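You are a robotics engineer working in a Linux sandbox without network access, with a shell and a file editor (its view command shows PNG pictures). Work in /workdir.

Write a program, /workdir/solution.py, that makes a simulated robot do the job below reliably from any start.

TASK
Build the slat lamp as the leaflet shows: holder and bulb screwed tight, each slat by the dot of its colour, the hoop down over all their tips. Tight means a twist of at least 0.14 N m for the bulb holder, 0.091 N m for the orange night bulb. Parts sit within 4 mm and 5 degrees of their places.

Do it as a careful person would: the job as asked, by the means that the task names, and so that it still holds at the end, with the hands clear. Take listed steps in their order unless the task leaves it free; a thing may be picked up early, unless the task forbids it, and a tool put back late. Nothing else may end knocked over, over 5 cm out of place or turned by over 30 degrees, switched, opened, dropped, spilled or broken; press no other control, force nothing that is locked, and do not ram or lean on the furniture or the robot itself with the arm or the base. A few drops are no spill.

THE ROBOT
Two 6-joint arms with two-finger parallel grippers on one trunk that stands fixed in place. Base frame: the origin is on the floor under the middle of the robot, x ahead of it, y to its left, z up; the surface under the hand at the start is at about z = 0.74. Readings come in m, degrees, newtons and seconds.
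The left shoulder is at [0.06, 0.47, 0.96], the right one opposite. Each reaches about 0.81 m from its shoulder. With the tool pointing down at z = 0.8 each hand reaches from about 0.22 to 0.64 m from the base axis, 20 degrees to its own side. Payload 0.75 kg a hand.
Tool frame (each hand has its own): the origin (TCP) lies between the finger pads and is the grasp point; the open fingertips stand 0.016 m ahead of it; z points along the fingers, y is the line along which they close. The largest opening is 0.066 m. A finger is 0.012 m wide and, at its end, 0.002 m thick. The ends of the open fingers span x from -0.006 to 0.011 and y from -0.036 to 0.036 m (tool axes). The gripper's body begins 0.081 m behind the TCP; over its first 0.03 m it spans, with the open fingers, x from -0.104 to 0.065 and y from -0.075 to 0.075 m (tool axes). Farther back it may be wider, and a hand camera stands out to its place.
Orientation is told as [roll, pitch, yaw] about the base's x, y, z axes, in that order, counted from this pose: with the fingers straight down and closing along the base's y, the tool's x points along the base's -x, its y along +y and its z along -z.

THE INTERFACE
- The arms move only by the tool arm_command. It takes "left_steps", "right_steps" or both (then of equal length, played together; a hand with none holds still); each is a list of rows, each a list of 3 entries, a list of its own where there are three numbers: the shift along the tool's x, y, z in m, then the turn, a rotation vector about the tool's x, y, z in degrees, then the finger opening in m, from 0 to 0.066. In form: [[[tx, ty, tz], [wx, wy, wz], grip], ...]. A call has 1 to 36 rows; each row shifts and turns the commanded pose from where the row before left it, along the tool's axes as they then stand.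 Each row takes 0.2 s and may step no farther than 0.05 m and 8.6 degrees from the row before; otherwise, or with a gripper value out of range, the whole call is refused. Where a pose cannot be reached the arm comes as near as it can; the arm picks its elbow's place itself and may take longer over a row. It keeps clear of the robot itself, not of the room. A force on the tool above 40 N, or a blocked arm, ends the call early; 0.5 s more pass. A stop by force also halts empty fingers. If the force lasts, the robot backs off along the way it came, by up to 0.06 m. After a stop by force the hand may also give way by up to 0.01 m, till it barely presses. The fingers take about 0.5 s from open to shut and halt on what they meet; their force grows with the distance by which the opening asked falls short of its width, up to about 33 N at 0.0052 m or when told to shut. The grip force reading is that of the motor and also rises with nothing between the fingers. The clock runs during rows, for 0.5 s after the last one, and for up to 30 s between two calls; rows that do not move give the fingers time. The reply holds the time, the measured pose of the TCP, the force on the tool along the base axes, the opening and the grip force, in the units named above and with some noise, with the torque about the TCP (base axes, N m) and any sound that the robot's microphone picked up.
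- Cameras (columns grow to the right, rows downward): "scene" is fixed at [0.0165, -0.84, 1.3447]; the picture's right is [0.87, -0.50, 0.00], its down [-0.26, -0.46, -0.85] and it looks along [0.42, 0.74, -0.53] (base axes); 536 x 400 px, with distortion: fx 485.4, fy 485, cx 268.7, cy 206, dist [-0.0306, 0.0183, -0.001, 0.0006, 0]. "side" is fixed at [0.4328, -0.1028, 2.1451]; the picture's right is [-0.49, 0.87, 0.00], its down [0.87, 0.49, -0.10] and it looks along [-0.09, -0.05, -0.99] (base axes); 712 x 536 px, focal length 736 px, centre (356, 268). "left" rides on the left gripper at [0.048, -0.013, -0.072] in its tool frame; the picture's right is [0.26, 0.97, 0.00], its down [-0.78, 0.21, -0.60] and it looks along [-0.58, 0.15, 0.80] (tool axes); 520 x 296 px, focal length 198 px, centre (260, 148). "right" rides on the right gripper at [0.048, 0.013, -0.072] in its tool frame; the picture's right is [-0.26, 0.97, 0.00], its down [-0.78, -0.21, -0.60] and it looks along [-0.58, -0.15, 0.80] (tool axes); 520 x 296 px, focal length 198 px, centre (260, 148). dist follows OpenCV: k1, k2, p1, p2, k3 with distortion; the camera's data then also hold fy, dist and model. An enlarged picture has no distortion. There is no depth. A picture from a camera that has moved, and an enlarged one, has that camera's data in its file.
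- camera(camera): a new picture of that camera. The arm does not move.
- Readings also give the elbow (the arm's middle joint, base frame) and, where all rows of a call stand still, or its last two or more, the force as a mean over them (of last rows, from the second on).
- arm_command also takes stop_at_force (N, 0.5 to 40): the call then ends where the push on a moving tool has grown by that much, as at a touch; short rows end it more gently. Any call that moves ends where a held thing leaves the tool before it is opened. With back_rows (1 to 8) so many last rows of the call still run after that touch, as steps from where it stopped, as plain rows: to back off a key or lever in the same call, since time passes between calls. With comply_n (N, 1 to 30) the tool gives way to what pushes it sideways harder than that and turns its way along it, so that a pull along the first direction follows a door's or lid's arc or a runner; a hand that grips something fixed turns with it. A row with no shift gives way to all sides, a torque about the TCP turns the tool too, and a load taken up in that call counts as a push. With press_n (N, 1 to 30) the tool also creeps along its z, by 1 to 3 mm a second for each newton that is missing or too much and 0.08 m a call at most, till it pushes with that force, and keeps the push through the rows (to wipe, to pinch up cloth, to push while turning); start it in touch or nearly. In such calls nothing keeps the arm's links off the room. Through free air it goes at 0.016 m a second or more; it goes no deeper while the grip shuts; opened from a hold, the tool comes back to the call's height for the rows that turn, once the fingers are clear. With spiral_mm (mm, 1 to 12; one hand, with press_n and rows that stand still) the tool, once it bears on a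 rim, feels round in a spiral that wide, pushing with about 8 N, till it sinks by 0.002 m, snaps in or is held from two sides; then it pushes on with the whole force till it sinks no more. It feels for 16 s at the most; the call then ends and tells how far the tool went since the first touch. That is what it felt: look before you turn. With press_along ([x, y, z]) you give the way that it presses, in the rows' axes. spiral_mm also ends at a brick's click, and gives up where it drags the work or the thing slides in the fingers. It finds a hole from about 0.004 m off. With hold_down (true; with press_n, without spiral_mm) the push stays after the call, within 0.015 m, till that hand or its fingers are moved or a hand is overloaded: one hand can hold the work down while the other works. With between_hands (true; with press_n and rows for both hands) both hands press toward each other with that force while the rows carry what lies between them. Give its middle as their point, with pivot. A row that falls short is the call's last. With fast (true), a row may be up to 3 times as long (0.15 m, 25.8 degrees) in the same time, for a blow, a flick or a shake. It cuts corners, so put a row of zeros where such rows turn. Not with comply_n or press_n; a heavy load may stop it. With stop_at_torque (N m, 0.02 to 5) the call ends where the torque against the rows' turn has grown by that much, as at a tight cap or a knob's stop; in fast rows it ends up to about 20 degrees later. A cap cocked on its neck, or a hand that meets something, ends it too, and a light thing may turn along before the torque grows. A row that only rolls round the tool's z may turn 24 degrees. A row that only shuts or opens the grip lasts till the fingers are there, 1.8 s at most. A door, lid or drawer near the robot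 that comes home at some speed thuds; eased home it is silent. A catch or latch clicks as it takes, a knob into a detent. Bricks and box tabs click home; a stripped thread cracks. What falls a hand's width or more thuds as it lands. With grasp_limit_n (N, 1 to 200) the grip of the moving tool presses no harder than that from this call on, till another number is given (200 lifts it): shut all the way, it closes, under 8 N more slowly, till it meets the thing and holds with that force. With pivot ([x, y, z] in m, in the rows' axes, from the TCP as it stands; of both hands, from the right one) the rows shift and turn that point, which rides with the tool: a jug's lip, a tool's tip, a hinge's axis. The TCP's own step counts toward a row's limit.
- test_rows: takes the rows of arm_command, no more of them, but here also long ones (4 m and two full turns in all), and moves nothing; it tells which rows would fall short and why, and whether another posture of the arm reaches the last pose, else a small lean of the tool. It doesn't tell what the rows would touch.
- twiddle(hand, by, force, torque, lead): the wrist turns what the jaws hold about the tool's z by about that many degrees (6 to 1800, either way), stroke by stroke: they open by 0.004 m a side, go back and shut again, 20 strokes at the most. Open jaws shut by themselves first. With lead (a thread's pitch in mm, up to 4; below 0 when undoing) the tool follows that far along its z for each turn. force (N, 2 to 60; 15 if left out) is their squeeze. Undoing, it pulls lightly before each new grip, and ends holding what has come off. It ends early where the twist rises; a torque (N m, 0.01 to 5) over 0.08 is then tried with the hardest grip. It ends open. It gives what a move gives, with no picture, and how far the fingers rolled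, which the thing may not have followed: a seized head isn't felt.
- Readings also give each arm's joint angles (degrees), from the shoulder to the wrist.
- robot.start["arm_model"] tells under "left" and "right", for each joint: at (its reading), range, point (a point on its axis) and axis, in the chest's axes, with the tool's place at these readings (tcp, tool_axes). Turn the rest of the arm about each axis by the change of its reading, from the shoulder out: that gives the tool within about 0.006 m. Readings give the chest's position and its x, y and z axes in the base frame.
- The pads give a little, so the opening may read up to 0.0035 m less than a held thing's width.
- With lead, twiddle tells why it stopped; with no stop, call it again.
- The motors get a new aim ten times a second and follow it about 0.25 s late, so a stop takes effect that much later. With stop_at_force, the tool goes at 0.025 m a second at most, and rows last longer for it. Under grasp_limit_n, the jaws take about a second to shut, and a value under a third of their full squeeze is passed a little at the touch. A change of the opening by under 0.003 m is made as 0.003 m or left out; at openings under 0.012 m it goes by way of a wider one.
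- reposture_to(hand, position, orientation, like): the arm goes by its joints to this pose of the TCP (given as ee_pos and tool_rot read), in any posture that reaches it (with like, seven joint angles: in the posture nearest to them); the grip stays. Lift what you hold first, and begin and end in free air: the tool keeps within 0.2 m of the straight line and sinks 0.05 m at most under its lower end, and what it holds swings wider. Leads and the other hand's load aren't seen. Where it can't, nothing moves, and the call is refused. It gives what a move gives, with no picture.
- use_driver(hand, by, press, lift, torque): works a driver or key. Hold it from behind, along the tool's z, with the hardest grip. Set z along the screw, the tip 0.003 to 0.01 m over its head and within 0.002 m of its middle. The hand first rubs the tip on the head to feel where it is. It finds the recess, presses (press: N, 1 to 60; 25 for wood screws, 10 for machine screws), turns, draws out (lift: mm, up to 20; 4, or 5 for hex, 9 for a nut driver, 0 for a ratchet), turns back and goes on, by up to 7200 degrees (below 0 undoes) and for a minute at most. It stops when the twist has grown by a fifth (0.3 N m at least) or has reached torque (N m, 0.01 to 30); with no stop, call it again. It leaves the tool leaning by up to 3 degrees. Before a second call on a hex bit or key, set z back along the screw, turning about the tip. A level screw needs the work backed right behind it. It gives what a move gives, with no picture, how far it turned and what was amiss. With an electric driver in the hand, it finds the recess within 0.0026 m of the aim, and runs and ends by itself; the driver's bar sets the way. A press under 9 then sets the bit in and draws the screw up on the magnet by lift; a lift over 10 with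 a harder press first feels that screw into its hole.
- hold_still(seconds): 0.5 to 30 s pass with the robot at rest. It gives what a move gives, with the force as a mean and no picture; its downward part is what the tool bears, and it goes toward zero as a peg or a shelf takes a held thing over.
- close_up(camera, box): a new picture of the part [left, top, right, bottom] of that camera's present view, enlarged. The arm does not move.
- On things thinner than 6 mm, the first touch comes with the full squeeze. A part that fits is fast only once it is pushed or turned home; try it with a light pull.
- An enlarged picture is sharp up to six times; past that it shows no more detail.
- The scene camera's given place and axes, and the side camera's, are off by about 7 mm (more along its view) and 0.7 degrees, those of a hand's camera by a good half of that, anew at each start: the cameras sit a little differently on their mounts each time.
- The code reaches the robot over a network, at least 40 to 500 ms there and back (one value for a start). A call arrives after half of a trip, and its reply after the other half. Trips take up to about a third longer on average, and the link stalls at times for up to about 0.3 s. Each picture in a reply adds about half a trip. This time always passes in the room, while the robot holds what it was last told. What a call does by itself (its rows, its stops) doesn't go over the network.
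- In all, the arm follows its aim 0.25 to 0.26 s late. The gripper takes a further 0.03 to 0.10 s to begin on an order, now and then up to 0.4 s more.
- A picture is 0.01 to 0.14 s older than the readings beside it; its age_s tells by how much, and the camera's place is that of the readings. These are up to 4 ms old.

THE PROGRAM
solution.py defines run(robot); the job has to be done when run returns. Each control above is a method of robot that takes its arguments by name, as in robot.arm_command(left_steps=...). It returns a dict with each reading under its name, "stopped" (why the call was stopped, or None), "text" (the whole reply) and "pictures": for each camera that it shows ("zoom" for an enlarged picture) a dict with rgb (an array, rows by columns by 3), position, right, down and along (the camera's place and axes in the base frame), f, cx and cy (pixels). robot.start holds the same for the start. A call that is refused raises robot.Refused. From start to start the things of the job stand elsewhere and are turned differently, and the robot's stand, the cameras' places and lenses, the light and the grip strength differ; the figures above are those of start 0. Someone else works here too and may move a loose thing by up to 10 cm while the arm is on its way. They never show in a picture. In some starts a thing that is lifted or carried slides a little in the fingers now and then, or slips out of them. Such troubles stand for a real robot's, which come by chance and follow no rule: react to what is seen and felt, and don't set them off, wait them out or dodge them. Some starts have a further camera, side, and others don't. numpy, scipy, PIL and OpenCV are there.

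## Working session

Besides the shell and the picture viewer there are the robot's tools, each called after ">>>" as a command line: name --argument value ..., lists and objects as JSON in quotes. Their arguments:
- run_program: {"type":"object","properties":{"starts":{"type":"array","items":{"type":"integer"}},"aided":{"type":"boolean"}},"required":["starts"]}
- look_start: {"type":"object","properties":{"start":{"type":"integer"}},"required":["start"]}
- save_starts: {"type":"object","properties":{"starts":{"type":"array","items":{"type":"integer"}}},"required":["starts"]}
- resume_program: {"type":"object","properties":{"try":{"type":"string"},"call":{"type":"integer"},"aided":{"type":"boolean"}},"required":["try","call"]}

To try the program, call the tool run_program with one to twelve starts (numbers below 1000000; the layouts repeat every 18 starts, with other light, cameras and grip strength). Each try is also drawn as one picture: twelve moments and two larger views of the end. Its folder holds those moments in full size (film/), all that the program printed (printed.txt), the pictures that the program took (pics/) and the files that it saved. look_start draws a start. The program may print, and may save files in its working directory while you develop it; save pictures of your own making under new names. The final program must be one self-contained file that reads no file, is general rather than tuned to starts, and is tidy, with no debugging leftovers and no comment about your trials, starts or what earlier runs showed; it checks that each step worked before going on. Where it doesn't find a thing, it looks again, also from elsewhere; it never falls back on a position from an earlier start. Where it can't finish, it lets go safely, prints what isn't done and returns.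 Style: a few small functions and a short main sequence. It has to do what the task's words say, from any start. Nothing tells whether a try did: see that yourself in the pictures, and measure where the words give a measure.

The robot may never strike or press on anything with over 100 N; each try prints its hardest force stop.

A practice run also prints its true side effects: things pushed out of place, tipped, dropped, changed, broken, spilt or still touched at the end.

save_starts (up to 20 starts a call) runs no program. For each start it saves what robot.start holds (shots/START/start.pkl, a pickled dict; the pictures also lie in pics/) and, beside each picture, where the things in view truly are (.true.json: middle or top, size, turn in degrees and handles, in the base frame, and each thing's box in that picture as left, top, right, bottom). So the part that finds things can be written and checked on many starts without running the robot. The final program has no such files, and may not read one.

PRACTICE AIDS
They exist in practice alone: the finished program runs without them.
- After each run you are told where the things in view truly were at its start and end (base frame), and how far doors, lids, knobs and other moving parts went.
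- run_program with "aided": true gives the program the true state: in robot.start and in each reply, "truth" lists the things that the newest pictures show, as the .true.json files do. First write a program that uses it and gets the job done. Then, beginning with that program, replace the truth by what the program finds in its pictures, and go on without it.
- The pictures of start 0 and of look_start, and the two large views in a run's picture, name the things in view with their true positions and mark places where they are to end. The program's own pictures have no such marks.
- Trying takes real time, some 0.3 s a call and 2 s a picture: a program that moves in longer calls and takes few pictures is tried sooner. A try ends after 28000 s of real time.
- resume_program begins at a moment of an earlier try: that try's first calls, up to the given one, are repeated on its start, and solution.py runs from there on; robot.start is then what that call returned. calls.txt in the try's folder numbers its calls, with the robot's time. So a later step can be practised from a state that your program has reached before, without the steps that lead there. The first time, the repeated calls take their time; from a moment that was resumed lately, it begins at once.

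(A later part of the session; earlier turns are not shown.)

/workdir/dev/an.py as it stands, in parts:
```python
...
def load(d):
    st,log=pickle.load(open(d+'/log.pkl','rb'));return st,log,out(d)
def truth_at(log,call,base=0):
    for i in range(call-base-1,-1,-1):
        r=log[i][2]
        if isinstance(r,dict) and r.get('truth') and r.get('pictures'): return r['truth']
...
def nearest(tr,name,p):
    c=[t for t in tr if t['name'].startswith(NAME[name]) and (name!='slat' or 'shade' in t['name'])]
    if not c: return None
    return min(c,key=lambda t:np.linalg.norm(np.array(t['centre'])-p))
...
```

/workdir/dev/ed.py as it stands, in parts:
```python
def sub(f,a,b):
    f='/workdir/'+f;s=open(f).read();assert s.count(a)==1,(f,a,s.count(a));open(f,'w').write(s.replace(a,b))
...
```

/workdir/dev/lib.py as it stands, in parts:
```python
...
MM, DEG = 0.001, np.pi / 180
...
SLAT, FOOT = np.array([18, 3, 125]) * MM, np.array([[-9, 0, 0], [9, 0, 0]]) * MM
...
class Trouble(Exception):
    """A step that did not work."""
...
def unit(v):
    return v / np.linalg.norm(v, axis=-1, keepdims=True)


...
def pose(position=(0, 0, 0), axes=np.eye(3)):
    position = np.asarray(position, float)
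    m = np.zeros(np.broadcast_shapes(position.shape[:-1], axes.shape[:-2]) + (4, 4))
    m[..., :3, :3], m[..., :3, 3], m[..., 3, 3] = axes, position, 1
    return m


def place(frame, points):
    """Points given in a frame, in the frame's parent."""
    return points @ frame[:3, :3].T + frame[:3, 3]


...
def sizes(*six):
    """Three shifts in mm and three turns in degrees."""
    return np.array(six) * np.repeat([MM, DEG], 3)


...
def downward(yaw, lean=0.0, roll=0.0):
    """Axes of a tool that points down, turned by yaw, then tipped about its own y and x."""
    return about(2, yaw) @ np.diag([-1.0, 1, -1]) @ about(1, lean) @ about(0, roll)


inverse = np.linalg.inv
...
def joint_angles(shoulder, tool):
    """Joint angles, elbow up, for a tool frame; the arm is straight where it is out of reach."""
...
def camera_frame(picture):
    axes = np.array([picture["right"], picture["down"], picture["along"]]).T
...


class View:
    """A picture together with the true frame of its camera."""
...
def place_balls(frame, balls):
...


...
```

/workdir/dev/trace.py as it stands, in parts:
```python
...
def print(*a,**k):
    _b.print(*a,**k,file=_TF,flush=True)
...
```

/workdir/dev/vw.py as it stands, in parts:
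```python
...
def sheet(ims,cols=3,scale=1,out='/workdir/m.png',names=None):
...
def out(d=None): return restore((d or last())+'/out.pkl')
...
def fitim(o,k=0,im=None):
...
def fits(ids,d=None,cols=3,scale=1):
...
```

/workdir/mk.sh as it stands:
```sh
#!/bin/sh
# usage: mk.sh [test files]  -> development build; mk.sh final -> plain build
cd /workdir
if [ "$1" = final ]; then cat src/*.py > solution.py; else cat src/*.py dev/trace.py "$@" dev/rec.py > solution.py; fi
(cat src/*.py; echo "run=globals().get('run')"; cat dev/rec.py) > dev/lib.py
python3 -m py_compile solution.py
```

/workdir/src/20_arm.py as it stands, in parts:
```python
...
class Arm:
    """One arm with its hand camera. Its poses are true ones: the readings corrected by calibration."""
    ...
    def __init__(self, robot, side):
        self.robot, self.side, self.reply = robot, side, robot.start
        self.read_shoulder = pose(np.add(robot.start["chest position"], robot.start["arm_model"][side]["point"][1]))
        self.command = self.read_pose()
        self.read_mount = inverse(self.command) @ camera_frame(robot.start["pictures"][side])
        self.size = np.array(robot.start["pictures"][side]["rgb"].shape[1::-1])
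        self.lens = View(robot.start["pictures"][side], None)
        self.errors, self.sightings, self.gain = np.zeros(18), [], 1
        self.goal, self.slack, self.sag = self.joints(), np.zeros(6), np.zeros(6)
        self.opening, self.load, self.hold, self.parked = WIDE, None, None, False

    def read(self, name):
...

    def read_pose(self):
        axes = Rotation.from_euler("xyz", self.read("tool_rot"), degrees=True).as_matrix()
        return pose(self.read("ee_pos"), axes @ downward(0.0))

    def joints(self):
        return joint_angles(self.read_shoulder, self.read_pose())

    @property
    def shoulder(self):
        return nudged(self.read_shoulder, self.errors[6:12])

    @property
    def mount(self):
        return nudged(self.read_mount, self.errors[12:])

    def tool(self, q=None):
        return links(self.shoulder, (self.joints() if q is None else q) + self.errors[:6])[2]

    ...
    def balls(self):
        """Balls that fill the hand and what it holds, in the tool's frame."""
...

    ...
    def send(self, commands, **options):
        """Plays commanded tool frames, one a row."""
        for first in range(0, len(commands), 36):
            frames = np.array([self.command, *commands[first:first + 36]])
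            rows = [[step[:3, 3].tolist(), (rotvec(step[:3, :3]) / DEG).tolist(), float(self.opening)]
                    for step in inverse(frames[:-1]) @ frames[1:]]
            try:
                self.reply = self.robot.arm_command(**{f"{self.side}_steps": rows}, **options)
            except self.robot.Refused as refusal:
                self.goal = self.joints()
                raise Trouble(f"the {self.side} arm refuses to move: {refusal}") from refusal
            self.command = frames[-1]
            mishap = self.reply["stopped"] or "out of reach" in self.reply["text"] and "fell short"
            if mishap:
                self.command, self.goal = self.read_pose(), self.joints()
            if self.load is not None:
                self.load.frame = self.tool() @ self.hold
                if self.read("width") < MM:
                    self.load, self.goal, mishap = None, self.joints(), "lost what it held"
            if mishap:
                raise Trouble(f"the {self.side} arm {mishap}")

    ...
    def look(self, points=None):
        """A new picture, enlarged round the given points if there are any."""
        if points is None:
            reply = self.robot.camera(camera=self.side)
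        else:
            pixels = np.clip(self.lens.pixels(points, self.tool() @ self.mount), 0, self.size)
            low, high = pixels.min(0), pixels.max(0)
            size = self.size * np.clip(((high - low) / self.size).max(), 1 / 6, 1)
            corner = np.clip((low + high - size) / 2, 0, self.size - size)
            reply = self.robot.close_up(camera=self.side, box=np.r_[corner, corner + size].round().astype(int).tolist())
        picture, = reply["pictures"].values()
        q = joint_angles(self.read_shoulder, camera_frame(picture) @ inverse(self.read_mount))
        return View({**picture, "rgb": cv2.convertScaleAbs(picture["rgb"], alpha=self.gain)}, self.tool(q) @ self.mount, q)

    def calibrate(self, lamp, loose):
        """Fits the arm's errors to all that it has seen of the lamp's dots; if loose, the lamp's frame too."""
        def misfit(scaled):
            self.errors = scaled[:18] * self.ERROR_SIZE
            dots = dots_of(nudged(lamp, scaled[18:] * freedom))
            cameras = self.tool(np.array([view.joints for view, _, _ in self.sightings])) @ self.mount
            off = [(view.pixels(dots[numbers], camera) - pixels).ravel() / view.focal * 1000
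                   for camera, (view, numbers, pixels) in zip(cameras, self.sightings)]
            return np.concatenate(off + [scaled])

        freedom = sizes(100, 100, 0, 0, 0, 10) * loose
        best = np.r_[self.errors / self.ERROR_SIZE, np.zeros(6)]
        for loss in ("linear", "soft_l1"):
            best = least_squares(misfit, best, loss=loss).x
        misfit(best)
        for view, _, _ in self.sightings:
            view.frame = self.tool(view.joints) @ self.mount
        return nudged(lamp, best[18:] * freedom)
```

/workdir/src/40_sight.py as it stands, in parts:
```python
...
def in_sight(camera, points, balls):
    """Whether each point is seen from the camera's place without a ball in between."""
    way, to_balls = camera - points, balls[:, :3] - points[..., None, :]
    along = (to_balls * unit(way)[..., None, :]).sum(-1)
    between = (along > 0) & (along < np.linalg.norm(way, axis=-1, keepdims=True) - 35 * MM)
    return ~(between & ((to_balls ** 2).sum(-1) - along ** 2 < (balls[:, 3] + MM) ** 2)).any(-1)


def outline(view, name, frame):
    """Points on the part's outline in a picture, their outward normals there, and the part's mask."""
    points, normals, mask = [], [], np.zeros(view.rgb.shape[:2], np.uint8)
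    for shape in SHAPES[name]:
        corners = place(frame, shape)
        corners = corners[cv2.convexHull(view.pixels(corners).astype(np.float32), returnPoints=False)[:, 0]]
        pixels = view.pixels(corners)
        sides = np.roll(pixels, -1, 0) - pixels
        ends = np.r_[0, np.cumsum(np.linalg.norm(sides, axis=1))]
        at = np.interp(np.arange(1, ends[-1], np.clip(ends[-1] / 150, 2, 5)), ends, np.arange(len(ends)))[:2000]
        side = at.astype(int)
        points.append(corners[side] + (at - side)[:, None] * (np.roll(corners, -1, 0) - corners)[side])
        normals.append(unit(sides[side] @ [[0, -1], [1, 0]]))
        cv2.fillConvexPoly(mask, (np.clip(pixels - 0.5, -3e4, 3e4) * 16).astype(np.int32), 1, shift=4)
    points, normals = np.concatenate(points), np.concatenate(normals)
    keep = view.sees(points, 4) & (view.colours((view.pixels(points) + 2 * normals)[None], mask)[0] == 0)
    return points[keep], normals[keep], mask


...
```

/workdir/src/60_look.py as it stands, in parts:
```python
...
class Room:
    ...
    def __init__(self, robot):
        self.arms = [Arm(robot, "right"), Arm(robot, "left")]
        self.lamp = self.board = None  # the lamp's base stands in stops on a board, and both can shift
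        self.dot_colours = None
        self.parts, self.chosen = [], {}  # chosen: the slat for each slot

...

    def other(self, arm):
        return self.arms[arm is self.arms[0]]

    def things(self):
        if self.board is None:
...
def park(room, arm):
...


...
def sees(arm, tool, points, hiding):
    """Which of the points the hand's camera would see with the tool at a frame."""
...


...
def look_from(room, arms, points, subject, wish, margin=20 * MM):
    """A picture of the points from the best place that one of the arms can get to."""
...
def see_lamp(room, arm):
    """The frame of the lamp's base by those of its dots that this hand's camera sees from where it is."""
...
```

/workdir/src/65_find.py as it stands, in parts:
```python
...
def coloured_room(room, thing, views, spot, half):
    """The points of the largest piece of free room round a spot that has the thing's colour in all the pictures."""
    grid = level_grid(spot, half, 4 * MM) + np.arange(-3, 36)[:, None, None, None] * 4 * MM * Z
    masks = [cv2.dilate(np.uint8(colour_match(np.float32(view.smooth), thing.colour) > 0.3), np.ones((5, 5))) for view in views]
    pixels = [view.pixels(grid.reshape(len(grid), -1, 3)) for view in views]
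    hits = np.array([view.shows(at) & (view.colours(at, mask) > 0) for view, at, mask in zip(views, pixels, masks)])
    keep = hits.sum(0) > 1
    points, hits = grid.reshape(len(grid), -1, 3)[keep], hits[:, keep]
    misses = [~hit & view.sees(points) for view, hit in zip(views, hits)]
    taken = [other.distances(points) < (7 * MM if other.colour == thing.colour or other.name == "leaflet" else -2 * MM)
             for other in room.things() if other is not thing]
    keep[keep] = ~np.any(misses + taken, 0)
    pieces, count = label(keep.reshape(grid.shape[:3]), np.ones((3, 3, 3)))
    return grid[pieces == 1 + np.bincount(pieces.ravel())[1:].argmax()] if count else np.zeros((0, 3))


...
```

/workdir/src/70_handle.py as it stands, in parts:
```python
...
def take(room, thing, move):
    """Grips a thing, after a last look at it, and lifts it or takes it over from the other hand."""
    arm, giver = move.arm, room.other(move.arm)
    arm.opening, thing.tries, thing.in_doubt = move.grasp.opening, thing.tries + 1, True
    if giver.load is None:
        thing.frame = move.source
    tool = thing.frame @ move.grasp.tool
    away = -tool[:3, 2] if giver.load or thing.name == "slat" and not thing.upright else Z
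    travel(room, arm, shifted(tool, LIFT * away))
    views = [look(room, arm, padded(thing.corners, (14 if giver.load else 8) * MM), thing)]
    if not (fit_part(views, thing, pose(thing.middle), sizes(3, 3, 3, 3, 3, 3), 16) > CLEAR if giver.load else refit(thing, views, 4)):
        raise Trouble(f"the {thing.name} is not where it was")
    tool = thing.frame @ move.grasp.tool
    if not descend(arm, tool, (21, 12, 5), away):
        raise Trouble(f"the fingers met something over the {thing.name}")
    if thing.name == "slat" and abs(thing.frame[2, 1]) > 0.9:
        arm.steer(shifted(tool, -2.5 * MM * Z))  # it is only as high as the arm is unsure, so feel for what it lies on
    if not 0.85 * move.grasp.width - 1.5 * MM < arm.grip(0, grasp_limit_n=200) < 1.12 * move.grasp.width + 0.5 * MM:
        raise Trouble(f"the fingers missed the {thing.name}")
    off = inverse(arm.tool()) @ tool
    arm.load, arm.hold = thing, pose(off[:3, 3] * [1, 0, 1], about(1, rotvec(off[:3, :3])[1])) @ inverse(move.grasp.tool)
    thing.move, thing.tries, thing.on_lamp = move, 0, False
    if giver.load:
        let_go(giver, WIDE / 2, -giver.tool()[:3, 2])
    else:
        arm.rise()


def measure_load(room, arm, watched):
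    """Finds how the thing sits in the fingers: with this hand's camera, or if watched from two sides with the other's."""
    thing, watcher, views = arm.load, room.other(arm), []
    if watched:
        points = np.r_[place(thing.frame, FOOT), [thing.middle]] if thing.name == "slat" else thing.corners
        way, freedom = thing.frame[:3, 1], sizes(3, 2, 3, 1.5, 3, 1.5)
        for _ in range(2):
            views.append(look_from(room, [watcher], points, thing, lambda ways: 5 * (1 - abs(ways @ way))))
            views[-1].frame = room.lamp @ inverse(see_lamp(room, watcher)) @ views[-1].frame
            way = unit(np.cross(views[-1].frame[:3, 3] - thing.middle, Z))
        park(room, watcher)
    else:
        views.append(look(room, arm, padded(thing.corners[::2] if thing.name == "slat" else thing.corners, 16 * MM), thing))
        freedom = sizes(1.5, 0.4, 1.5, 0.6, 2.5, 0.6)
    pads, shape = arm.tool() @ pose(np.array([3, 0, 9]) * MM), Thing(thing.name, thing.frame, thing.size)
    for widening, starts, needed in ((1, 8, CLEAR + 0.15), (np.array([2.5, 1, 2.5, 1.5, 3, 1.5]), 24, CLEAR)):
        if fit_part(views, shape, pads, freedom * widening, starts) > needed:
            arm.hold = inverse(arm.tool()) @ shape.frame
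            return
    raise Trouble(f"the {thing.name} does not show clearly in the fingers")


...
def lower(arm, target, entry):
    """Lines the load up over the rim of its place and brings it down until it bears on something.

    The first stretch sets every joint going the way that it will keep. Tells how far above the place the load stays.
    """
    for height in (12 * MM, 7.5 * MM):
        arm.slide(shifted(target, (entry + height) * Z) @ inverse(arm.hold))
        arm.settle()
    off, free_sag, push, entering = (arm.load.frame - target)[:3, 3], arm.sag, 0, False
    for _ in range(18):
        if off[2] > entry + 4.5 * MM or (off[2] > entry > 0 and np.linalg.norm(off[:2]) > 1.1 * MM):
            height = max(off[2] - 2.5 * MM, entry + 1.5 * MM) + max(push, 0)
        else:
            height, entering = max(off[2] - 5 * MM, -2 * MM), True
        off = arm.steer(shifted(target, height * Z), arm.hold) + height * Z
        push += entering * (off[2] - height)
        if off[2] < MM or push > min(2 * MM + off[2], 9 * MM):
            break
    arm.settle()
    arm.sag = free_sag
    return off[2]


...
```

```bash
cd /workdir && ./mk.sh dev/t.py && cd dev && rm -f ../m.png && python3 -c "
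from an import *
A=out('/workdir/runs/042_start278');B=out('/workdir/runs/042_start277')
L=[A[36],A[37],B[38]]
sheet([fitim(o,k) for o in L for k in range(2)],2,1.3)
for d,O,ids in (('/workdir/runs/042_start278',A,(35,36,37)),('/workdir/runs/042_start277',B,(37,38,39))):
  st,log,_=load(d)
  for i in ids:
    o=O[i];tr=truth_at(log,o[8]);m0=place(o[3],Z*SLAT/2);m=place(o[4],Z*SLAT/2);t=nearest(tr,'slat',m)
    print(i,(m0-t['centre'])/MM,(m-t['centre'])/MM,t.get('tilt'),[ (v['frame'][:3,3]-m)/MM for v in o[2]])
"
```

```text
35 [-21.59   7.93   0.49] [-21.17   9.58   0.52] 3 [array([-16.05, -68.12, 140.84])]
36 [-18.9   12.78  -9.72] [-17.59  11.88  -5.78] 2 [array([-167.6 ,  139.46,   55.38]), array([ 77.08, 136.65, 131.77])]
37 [-16.62  11.73  -3.57] [-17.52  11.69  -1.18] 4 [array([-164.9 ,  139.01,   58.38]), array([140.26, 241.07,  83.07])]
37 [-8.25  5.05  0.49] [-8.4   4.18  0.46] 3 [array([-13.93, -67.32, 135.96])]
38 [-5.73  6.98 -4.72] [-5.79  5.92 -0.75] 0 [array([-166.5 ,  139.44,   55.05]), array([138.3 , 242.06,  80.47])]
39 [-6.36  5.37  0.31] [-6.18  5.67  0.54] 0 [array([-14.3 , -67.17, 136.08])]
```

View /workdir/m.png

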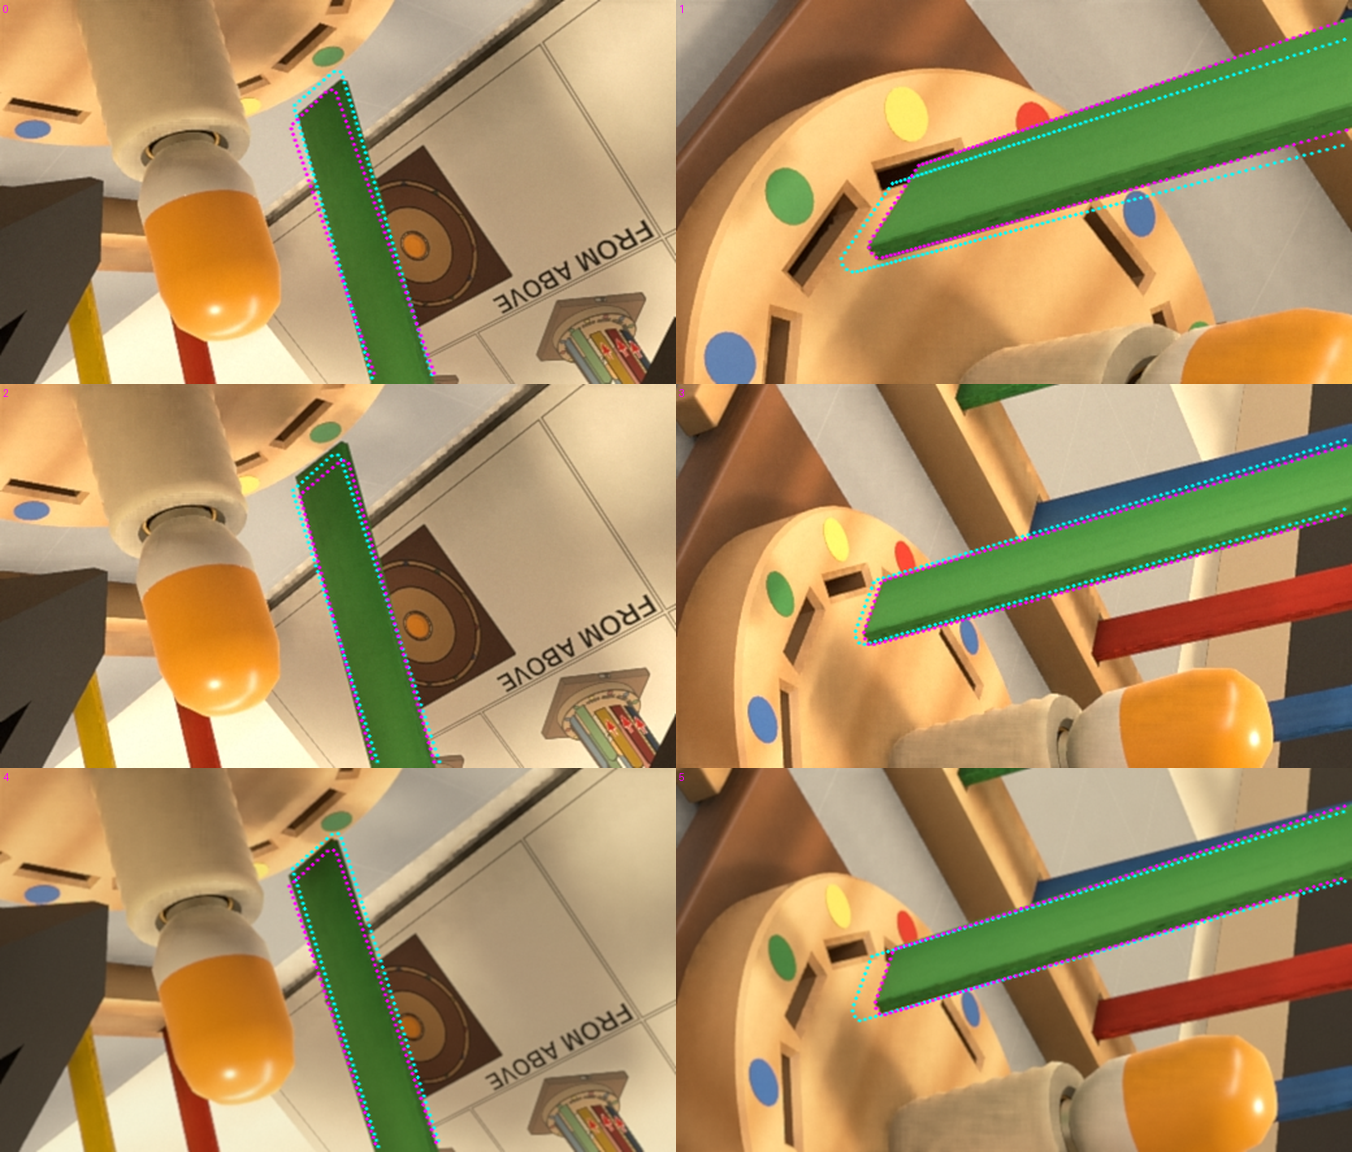

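```bash
cd /workdir/dev && python3 -c "
from an import *
for d,a,b in (('/workdir/runs/042_start278',418,462),('/workdir/runs/042_start277',414,432)):
  st,log,_=load(d)
  for i in range(a,b):
    n,k,r=log[i]
    if isinstance(r,str): print(i,r);continue
    who='L' if 'left_steps' in k else 'R' if 'right_steps' in k else '-'
    tr=r.get('truth') if r.get('pictures') else None
    s=[t for t in tr if t['name'].startswith('shade slat') and t['centre'][2]>0.84] if tr else ''
    print(i+1,n[:6],who,r.get('right_ee_pos'),r.get('right_wrist_force'),r.get('left_ee_pos'),r.get('left_wrist_force'),[x['centre'] for x in s] if s else '')
"
```

```text
419 arm_co R [0.313, 0.1253, 0.8957] [-1.2, -2.4, -5.7] [0.3244, 0.462, 1.0533] [0.6, 0.5, -0.7] 
420 arm_co R [0.3271, 0.0829, 0.9202] [9.3, 19.6, 1.0] [0.3244, 0.462, 1.0533] [-0.2, -0.2, -0.3] 
421 arm_co R [0.4566, 0.0006, 0.9326] [7.5, 7.6, -1.8] [0.3244, 0.462, 1.0534] [-0.2, 0.7, 0.4] 
422 arm_co R [0.4488, -0.0324, 0.9133] [12.3, 12.9, -0.4] [0.3244, 0.462, 1.0534] [-0.5, -0.1, -0.2] 
423 close_ - None None None None [[0.453, -0.041, 0.856]]
424 arm_co L [0.4491, -0.0334, 0.915] [8.5, 7.4, -1.3] [0.3964, 0.112, 0.9441] [-1.7, 2.8, 2.1] 
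425 arm_co L [0.4491, -0.0335, 0.9155] [7.3, 7.3, -2.2] [0.3871, 0.0852, 0.929] [-4.4, 7.9, 1.5] 
426 arm_co L [0.4492, -0.0333, 0.9158] [6.2, 6.7, -1.3] [0.3686, 0.0481, 0.9008] [-2.4, 5.4, 2.3] 
427 close_ - None None None None [[0.453, -0.041, 0.859]]
428 close_ - None None None None [[0.453, -0.041, 0.859]]
429 arm_co L [0.4493, -0.0336, 0.9222] [2.6, 3.3, -1.3] [0.3794, 0.0945, 0.9805] [5.2, -8.9, -2.0] 
430 arm_co L [0.4492, -0.0336, 0.9233] [2.5, 2.8, -1.2] [0.4008, 0.133, 0.9441] [-6.8, 3.9, -1.4] 
431 arm_co L [0.4492, -0.0336, 0.9234] [2.0, 2.4, -0.9] [0.4009, 0.1329, 0.9443] [-7.7, 4.9, -0.7] 
432 arm_co L [0.4493, -0.0336, 0.9238] [1.6, 1.6, -0.6] [0.485, 0.0582, 0.9261] [-10.5, 5.7, 0.9] 
433 close_ - None None None None [[0.454, -0.041, 0.866]]
434 close_ - None None None None [[0.454, -0.041, 0.866]]
435 arm_co L [0.4495, -0.0334, 0.9246] [1.6, 2.2, -0.3] [0.3278, 0.4621, 1.0527] [6.1, -0.5, 0.5] 
436 arm_co R [0.447, -0.0335, 0.9099] [13.4, 13.7, -0.7] [0.3275, 0.4622, 1.0527] [4.5, -0.8, -0.2] 
437 arm_co R [0.447, -0.0332, 0.9061] [3.6, 2.7, 4.2] [0.3273, 0.4623, 1.0527] [5.4, -0.7, 0.0] 
438 arm_co R [0.4463, -0.0336, 0.9022] [2.6, 2.8, 3.7] [0.3272, 0.4625, 1.0527] [4.6, -1.2, -0.2] 
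439 arm_co R [0.4458, -0.0329, 0.9006] [-0.9, -2.5, 6.0] [0.327, 0.4626, 1.0527] [4.8, -1.5, 0.6] 
440 arm_co R [0.4477, -0.033, 0.9005] [1.8, 0.4, 9.4] [0.3269, 0.4626, 1.0528] [3.7, -1.2, -1.4] 
441 arm_co R [0.4474, -0.0336, 0.9008] [-13.0, -10.9, -0.1] [0.3268, 0.4627, 1.0528] [3.9, -0.7, 0.2] 
442 arm_co R [0.4472, -0.0331, 0.9008] [-7.0, -9.9, 3.6] [0.3267, 0.4627, 1.0529] [3.7, -0.4, -1.0] 
443 arm_co R [0.447, -0.0327, 0.9009] [-8.1, -9.1, 1.7] [0.3269, 0.4627, 1.0529] [4.5, -0.3, -0.4] 
444 arm_co R [0.4475, -0.0313, 0.9009] [-10.0, -12.1, 6.1] [0.3268, 0.4627, 1.053] [3.2, 0.3, -0.2] 
445 arm_co R [0.4451, -0.0297, 0.9023] [-10.6, -11.3, -2.3] [0.3267, 0.4627, 1.053] [2.8, -0.2, -0.2] 
446 arm_co R [0.4463, -0.0313, 0.9033] [-11.0, -10.8, -1.9] [0.3267, 0.4628, 1.0531] [3.8, 0.0, 0.0] 
447 arm_co R [0.4482, -0.0311, 0.9045] [-12.6, -11.4, -2.1] [0.3266, 0.4628, 1.0531] [2.8, 0.4, -0.7] 
448 arm_co R [0.4472, -0.0322, 0.9042] [-9.7, -9.9, -1.4] [0.3265, 0.4628, 1.0532] [3.3, 0.4, -0.3] 
449 arm_co R [0.4478, -0.0314, 0.9055] [-9.4, -9.8, -2.0] [0.3265, 0.4629, 1.0532] [2.6, 0.0, -0.5] 
450 arm_co R [0.4475, -0.0312, 0.9058] [-10.2, -10.3, -3.0] [0.3264, 0.4629, 1.0533] [3.2, -0.7, -0.5] 
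451 arm_co R [0.4476, -0.0313, 0.9063] [-7.9, -8.9, -2.3] [0.3264, 0.4629, 1.0533] [2.5, -0.1, 0.7] 
452 arm_co R [0.4475, -0.0313, 0.9065] [-10.3, -9.6, -2.2] [0.3261, 0.4628, 1.0534] [2.7, 0.8, -1.2] 
453 arm_co R [0.4482, -0.0305, 0.9079] [-10.3, -10.6, -2.1] [0.3261, 0.4629, 1.0535] [2.6, -0.7, -0.7] 
454 arm_co R [0.4474, -0.0307, 0.9086] [-10.1, -10.1, -2.5] [0.326, 0.4629, 1.0535] [2.3, -0.4, 0.1] 
455 arm_co R [0.4483, -0.031, 0.9092] [-7.3, -8.2, -1.8] [0.326, 0.4629, 1.0536] [2.7, 0.0, -0.6] 
456 arm_co R [0.4493, -0.0311, 0.9248] [-1.1, -1.6, -6.1] [0.3259, 0.4629, 1.0537] [1.9, 0.3, -0.8] 
457 arm_co R [0.446, -0.0328, 0.912] [14.5, 13.6, -0.4] [0.3259, 0.4629, 1.0537] [1.6, 0.0, -0.7] 
458 close_ - None None None None [[0.452, -0.04, 0.854]]
459 arm_co L [0.4455, -0.0332, 0.9131] [8.5, 8.6, -1.1] [0.395, 0.109, 0.9482] [-1.5, 1.2, 2.7] 
460 arm_co L [0.4455, -0.0333, 0.9136] [7.6, 7.6, -1.3] [0.3693, 0.048, 0.9048] [-3.8, 9.0, 0.7] 
461 close_ - None None None None [[0.451, -0.04, 0.856]]
462 close_ - None None None None [[0.451, -0.04, 0.856]]
415 arm_co R [0.3178, 0.1191, 0.9092] [8.2, 18.8, 0.5] [0.3035, 0.4657, 1.0515] [0.1, -0.2, -0.5] 
416 arm_co R [0.3316, 0.0735, 0.9274] [8.8, 16.0, 0.5] [0.3035, 0.4657, 1.0515] [0.7, 0.2, -0.1] 
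417 arm_co R [0.4624, -0.0029, 0.9427] [7.1, 7.3, -2.1] [0.3035, 0.4657, 1.0516] [0.9, -0.9, 0.0] 
418 arm_co R [0.4497, -0.0384, 0.9152] [10.4, 11.3, -1.9] [0.3035, 0.4657, 1.0516] [-0.4, -0.3, 0.9] 
419 close_ - None None None None [[0.45, -0.041, 0.855]]
420 arm_co L [0.4496, -0.0396, 0.9163] [6.6, 6.9, -1.6] [0.3817, 0.0969, 0.9451] [-4.1, 7.1, 1.1] 
421 arm_co L [0.4496, -0.0397, 0.9168] [5.7, 6.3, -1.3] [0.3484, 0.0472, 0.8985] [-3.2, 9.3, 2.3] 
422 close_ - None None None None [[0.45, -0.042, 0.857]]
423 close_ - None None None None [[0.45, -0.042, 0.857]]
424 arm_co L [0.4496, -0.0399, 0.918] [4.7, 4.5, -1.0] [0.3558, 0.0778, 0.9501] [4.7, -9.9, -3.8] 
425 arm_co L [0.4497, -0.0399, 0.9196] [3.5, 4.5, -1.1] [0.4535, 0.1796, 1.016] [-9.4, 3.7, -3.8] 
426 arm_co L [0.4498, -0.0401, 0.9207] [3.9, 3.3, -1.4] [0.5362, 0.1472, 0.9078] [-12.0, 3.1, 2.6] 
427 close_ - None None None None [[0.45, -0.042, 0.86]]
428 close_ - None None None None [[0.45, -0.042, 0.86]]
429 arm_co L [0.4496, -0.0403, 0.9221] [3.0, 2.4, -0.8] [0.3091, 0.4666, 1.0512] [8.3, -0.4, 3.2] 
430 arm_co L [0.4496, -0.0403, 0.9222] [3.6, 2.7, -1.2] [0.3088, 0.4668, 1.051] [7.7, 0.4, 3.3] 
431 arm_co R [0.4505, -0.0383, 0.911] [12.0, 11.3, -0.2] [0.3083, 0.4669, 1.0511] [7.5, 0.1, 1.9] 
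432 arm_co R [0.4503, -0.038, 0.9053] [1.6, 1.7, 3.2] [0.3082, 0.467, 1.0511] [7.0, -0.2, 2.4] 
```

```bash
cd /workdir && cp -r src dev/src_old7 && cd dev && python3 - <<'E'
from ed import *
import re,glob
f='src/20_arm.py'
sub(f,'''        self.robot, self.side, self.reply = robot, side, robot.start
''','''        self.robot, self.side, self.reply, self.other = robot, side, robot.start, None
''')
sub(f,'''        self.command = self.read_pose()
''','''        self.command = self.read_pose(robot.start)
        self.joints = joint_angles(self.read_shoulder, self.command)
''')
between(f,'    def read_pose(self):','    @property\n    def shoulder','''    def read_pose(self, reply):
        axes = Rotation.from_euler("xyz", reply[f"{self.side}_tool_rot"], degrees=True).as_matrix()
        return pose(reply[f"{self.side}_ee_pos"], axes @ downward(0.0))

    def note(self, read_pose, resting):
        """Takes up a new reading of the tool. An arm at rest creeps toward its command, which uses up its slack."""
        before, self.joints = self.joints, joint_angles(self.read_shoulder, read_pose)
        if resting:
            self.goal, self.slack = self.goal + self.joints - before, self.slack - self.joints + before
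        if self.load is not None:
            self.load.frame = self.tool() @ self.hold

''')
between(f,'            except self.robot.Refused as refusal:','            if mishap:\n                raise','''            except self.robot.Refused as refusal:
                self.goal, self.sag = self.joints, self.joints + self.slack - joint_angles(self.read_shoulder, self.command)
                raise Trouble(f"the {self.side} arm refuses to move: {refusal}") from refusal
            self.command = frames[-1]
            for arm in (self, self.other):
                arm.note(arm.read_pose(self.reply), resting=arm is not self)
            mishap = self.reply["stopped"] or "out of reach" in self.reply["text"] and "fell short"
            if mishap:
                self.command, self.goal = self.read_pose(self.reply), self.joints
            if self.load is not None and self.read("width") < MM:
                self.load, self.goal, mishap = None, self.joints, "lost what it held"
''')
between(f,'        q = joint_angles(self.read_shoulder, camera_frame(picture)','    def calibrate','''        self.note(camera_frame(picture) @ inverse(self.read_mount), resting=True)
        return View({**picture, "rgb": cv2.convertScaleAbs(picture["rgb"], alpha=self.gain)}, self.tool() @ self.mount, self.joints)

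''')
sub('src/50_moves.py','''        self.arms = [Arm(robot, "right"), Arm(robot, "left")]
''','''        self.arms = right, left = Arm(robot, "right"), Arm(robot, "left")
        right.other, left.other = left, right
''') if 'self.arms = [Arm' in open('/workdir/src/50_moves.py').read() else sub('src/60_look.py','''        self.arms = [Arm(robot, "right"), Arm(robot, "left")]
''','''        self.arms = right, left = Arm(robot, "right"), Arm(robot, "left")
        right.other, left.other = left, right
''')
sub('src/60_look.py','''    def other(self, arm):
        return self.arms[arm is self.arms[0]]

''','')
for p in glob.glob('/workdir/src/*.py')+['/workdir/dev/t_dr.py','/workdir/dev/trace.py']:
    s=open(p).read();t=s.replace('.joints()','.joints')
    t=re.sub(r'(?:room|self)\.other\(([\w.]+)\)',r'\1.other',t)
    if t!=s: open(p,'w').write(t)
between('src/40_sight.py','    way, to_balls = camera - points','def outline(view','''    to_balls, distances = balls[:, :3] - camera, np.linalg.norm(points - camera, axis=-1, keepdims=True)
    along = (points - camera) / distances @ to_balls.T
    between = (along > 35 * MM) & (along < distances)
    return ~(between & (along ** 2 > (to_balls ** 2).sum(1) - (balls[:, 3] + MM) ** 2)).any(-1)


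''')
sub('src/65_find.py','misses = [~hit & view.sees(points) for view, hit in zip(views, hits)]','misses = [~hit & np.concatenate([view.sees(some) for some in np.array_split(points, 100)]) for view, hit in zip(views, hits)]')
f='src/70_handle.py'
between(f,'    thing, watcher, views = arm.load','    else:\n        views.append(look(room, arm','''    thing, watcher, views, tools = arm.load, arm.other, [], []
    if watched:
        points = np.r_[place(thing.frame, FOOT), [thing.middle]] if thing.name == "slat" else thing.corners
        way, freedom = thing.frame[:3, 1], sizes(3, 2, 3, 1.5, 3, 1.5)
        for _ in range(2):
            views.append(look_from(room, [watcher], points, thing, lambda ways: 5 * (1 - abs(ways @ way))))
            tools.append(arm.tool())
            views[-1].frame = room.lamp @ inverse(see_lamp(room, watcher)) @ views[-1].frame
            way = unit(np.cross(views[-1].frame[:3, 3] - thing.middle, Z))
        park(room, watcher)
        for view, crept in zip(views, arm.tool() @ inverse(np.array(tools))):
            view.frame, view.hiding = crept @ view.frame, place_balls(crept, view.hiding)
''')
sub(f,'''    tool = thing.frame @ move.grasp.tool
    if not descend''','''    tool = thing.frame @ move.grasp.tool
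    giver.hold = inverse(giver.tool()) @ thing.frame
    if not descend''')
sub(f,'''    off, free_sag, push, entering = (arm.load.frame - target)[:3, 3], arm.sag, 0, False''','''    off, free_sag, lag, push, entering = (arm.load.frame - target)[:3, 3], arm.sag, 0, 0, False''')
sub(f,'''        push += entering * (off[2] - height)
        if off[2] < MM or push > min(2 * MM + off[2], 9 * MM):''','''        lag, push = lag + off[2] - height, push + entering * (off[2] - height)
        if off[2] < MM or push > min(2 * MM + off[2], 9 * MM) or lag > 15 * MM:''')
E
cd .. && grep -n "other" src/*.py | grep -v "for other\|other\.\(dist\|name\|colour\)" | cut -c1-170; sed -n 1,20p src/20_arm.py | head -0; ./mk.sh dev/t.py
```

```text
src/10_head.py:57:    """A step that is not worth another try."""
src/20_arm.py:10:        self.robot, self.side, self.reply, self.other = robot, side, robot.start, None
src/20_arm.py:80:            for arm in (self, self.other):
src/50_moves.py:86:    """Costs by chance that grow with each failure, so that other grasps get their turn."""
src/50_moves.py:95:    costs = grasp_costs(np.r_[sources, targets], choices, others) + whims(thing, choices)
src/50_moves.py:99:        costs = np.r_[costs[:, useful], grasp_costs(rests, choices, others)]
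src/50_moves.py:118:    """The move that takes a slat from the other hand in the air: on to the target if it can, else with the tip left free."""
src/60_look.py:8:        right.other, left.other = left, right
src/60_look.py:22:        return [thing for thing in self.things() if thing is not arm.load] + arm.other.body()
src/60_look.py:25:        """Balls that fill what may hide a thing: the other parts, the woodwork and the hands."""
src/60_look.py:67:    """Brings a hand to a frame, with the other one out of the way unless it holds something."""
src/60_look.py:68:    if arm.other.load is None:
src/60_look.py:69:        park(room, arm.other)
src/60_look.py:96:        q, hiding = arm.solve(tools), room.hiding(subject, [arm.other])
src/65_find.py:4:    """Looks down on the table from one spot after another until the ring of slots shows."""
src/65_find.py:192:    """Searches the table for a loose thing, outward from where it was thought to be and each time from another slant."""
src/70_handle.py:12:    """Grips a thing, after a last look at it, and lifts it or takes it over from the other hand."""
src/70_handle.py:13:    arm, giver = move.arm, move.arm.other
src/70_handle.py:41:    """Finds how the thing sits in the fingers: with this hand's camera, or if watched from two sides with the other's."""
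src/70_handle.py:42:    thing, watcher, views, tools = arm.load, arm.other, [], []
src/70_handle.py:70:    hiding = room.hiding(arm.load, [arm.other])
src/70_handle.py:154:            arm.rise(20 * MM, -arm.tool()[:3, 2] if arm.other.load else Z)
src/80_build.py:112:    calibrate(room, first.other, loose=False)
```

```bash
cd /workdir/dev && head -c 2500 ../runs/042_start276/trace.txt; rm -f ../m.png; python3 -c "
from an import *
d='/workdir/runs/042_start276';st,log,O=load(d)
ims=[];names=[]
for i,(n,k,r) in enumerate(log):
  if isinstance(r,dict) and r.get('pictures') and i>85 and i<200 and r.get('truth'):
    t=[t for t in r['truth'] if t['name'].startswith('bulb holder')]
    if t: ims.append(cv2.imdecode(list(r['pictures'].values())[0]['rgb'],1));names.append(i+1);T=t[0]
print(names,T,[t for t in r['truth'] if 'base' in t['name']] if isinstance(r,dict) and r.get('truth') else '')
sheet(ims[:9],3,1,names=names)
"
```

```text
@94 locate holder exam@150 #14 c0.40 [0.0 -0.0 0.0 0.0 0.0 -0.0] exam@154 #15 c0.41 [0.0 0.0 0.0 -0.0 0.0 -0.0] exam@170 #17 c0.20 [-0.0 0.0 -0.0 -0.0 -0.0 -0.0] exam@196 #19 c0.22 [0.0 0.0 0.0 0.0 -0.0 -0.0]
LOST the cream holder is nowhere to be seen
Giving up, as the cream holder is nowhere to be seen. Not done: find the parts, screw in the holder, screw in the bulb, put in slat 1, put in slat 2, put in slat 3, put in slat 4, put in slat 5, put in slat 6, put in slat 7, put in slat 8, put in slat 9, put in slat 10, put in slat 11, put in slat 12, put on the hoop, clear the hands.
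[88, 91, 94, 97, 99, 101, 103, 106, 108, 110, 112, 114, 116, 118, 120, 122, 124, 126, 128, 130, 132, 134, 136, 138, 140, 143, 147, 150, 152, 154, 156, 158, 160, 162, 164, 167, 170, 172, 174, 177, 181, 184, 187, 190, 193, 196, 198, 200] {'name': 'bulb holder', 'centre': [0.368, -0.707, 0.755], 'size': [0.03, 0.03, 0.038], 'yaw': 98.0, 'tilt': 90, 'foot_top_z': [0.734, 0.776]} [{'name': 'slotted lamp base', 'centre': [0.405, -0.24, 0.771], 'size': [0.14, 0.14, 0.04], 'yaw': -90.0, 'tilt': 0, 'foot_top_z': [0.751, 0.791]}]
```

View /workdir/m.png

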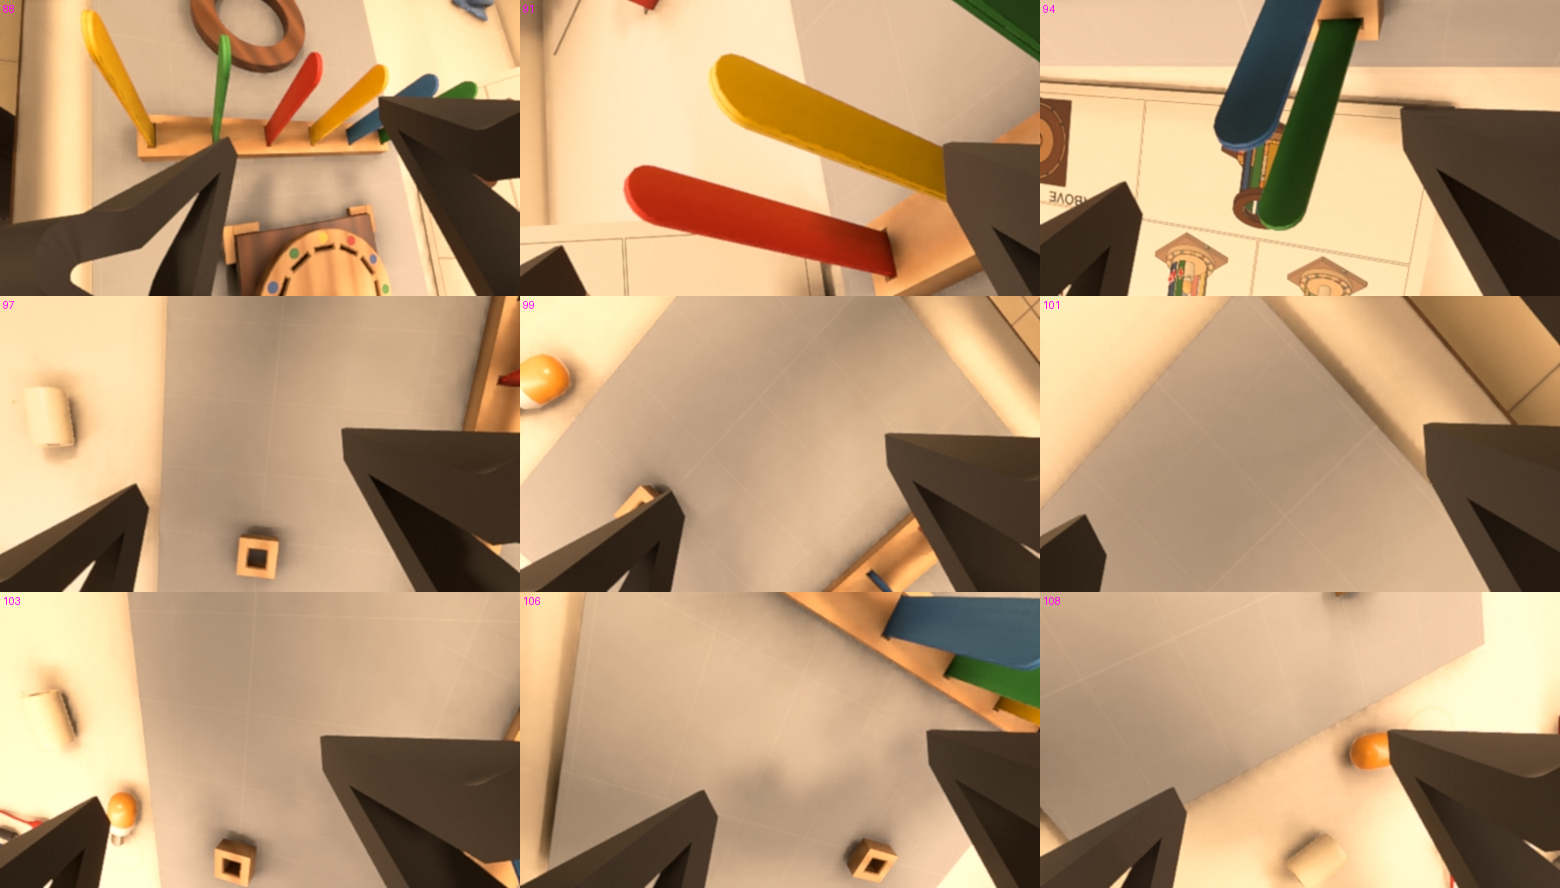

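```bash
cd /workdir/dev && rm -f ../m.png; python3 -c "
from an import *
d='/workdir/runs/042_start276';st,log,O=load(d)
for i,o in enumerate(O):
  if i>11: print(i,o[1],round(o[5],2),o[8],place(o[4],Z*0.019),len(o[2]))
fits([13,14,15,17,19],d,3)
"
```

```text
12 holder 0.44 150 [ 0.38 -0.7   0.75] 1
13 holder 0.43 150 [ 0.38 -0.7   0.75] 1
14 holder 0.4 154 [ 0.38 -0.7   0.75] 2
15 holder 0.41 158 [ 0.38 -0.7   0.75] 2
16 holder 0.43 170 [ 0.52 -0.79  0.76] 1
17 holder 0.2 174 [ 0.52 -0.79  0.76] 2
18 holder 0.48 196 [ 0.5  -0.64  0.76] 1
19 holder 0.22 200 [ 0.5  -0.64  0.76] 2
```

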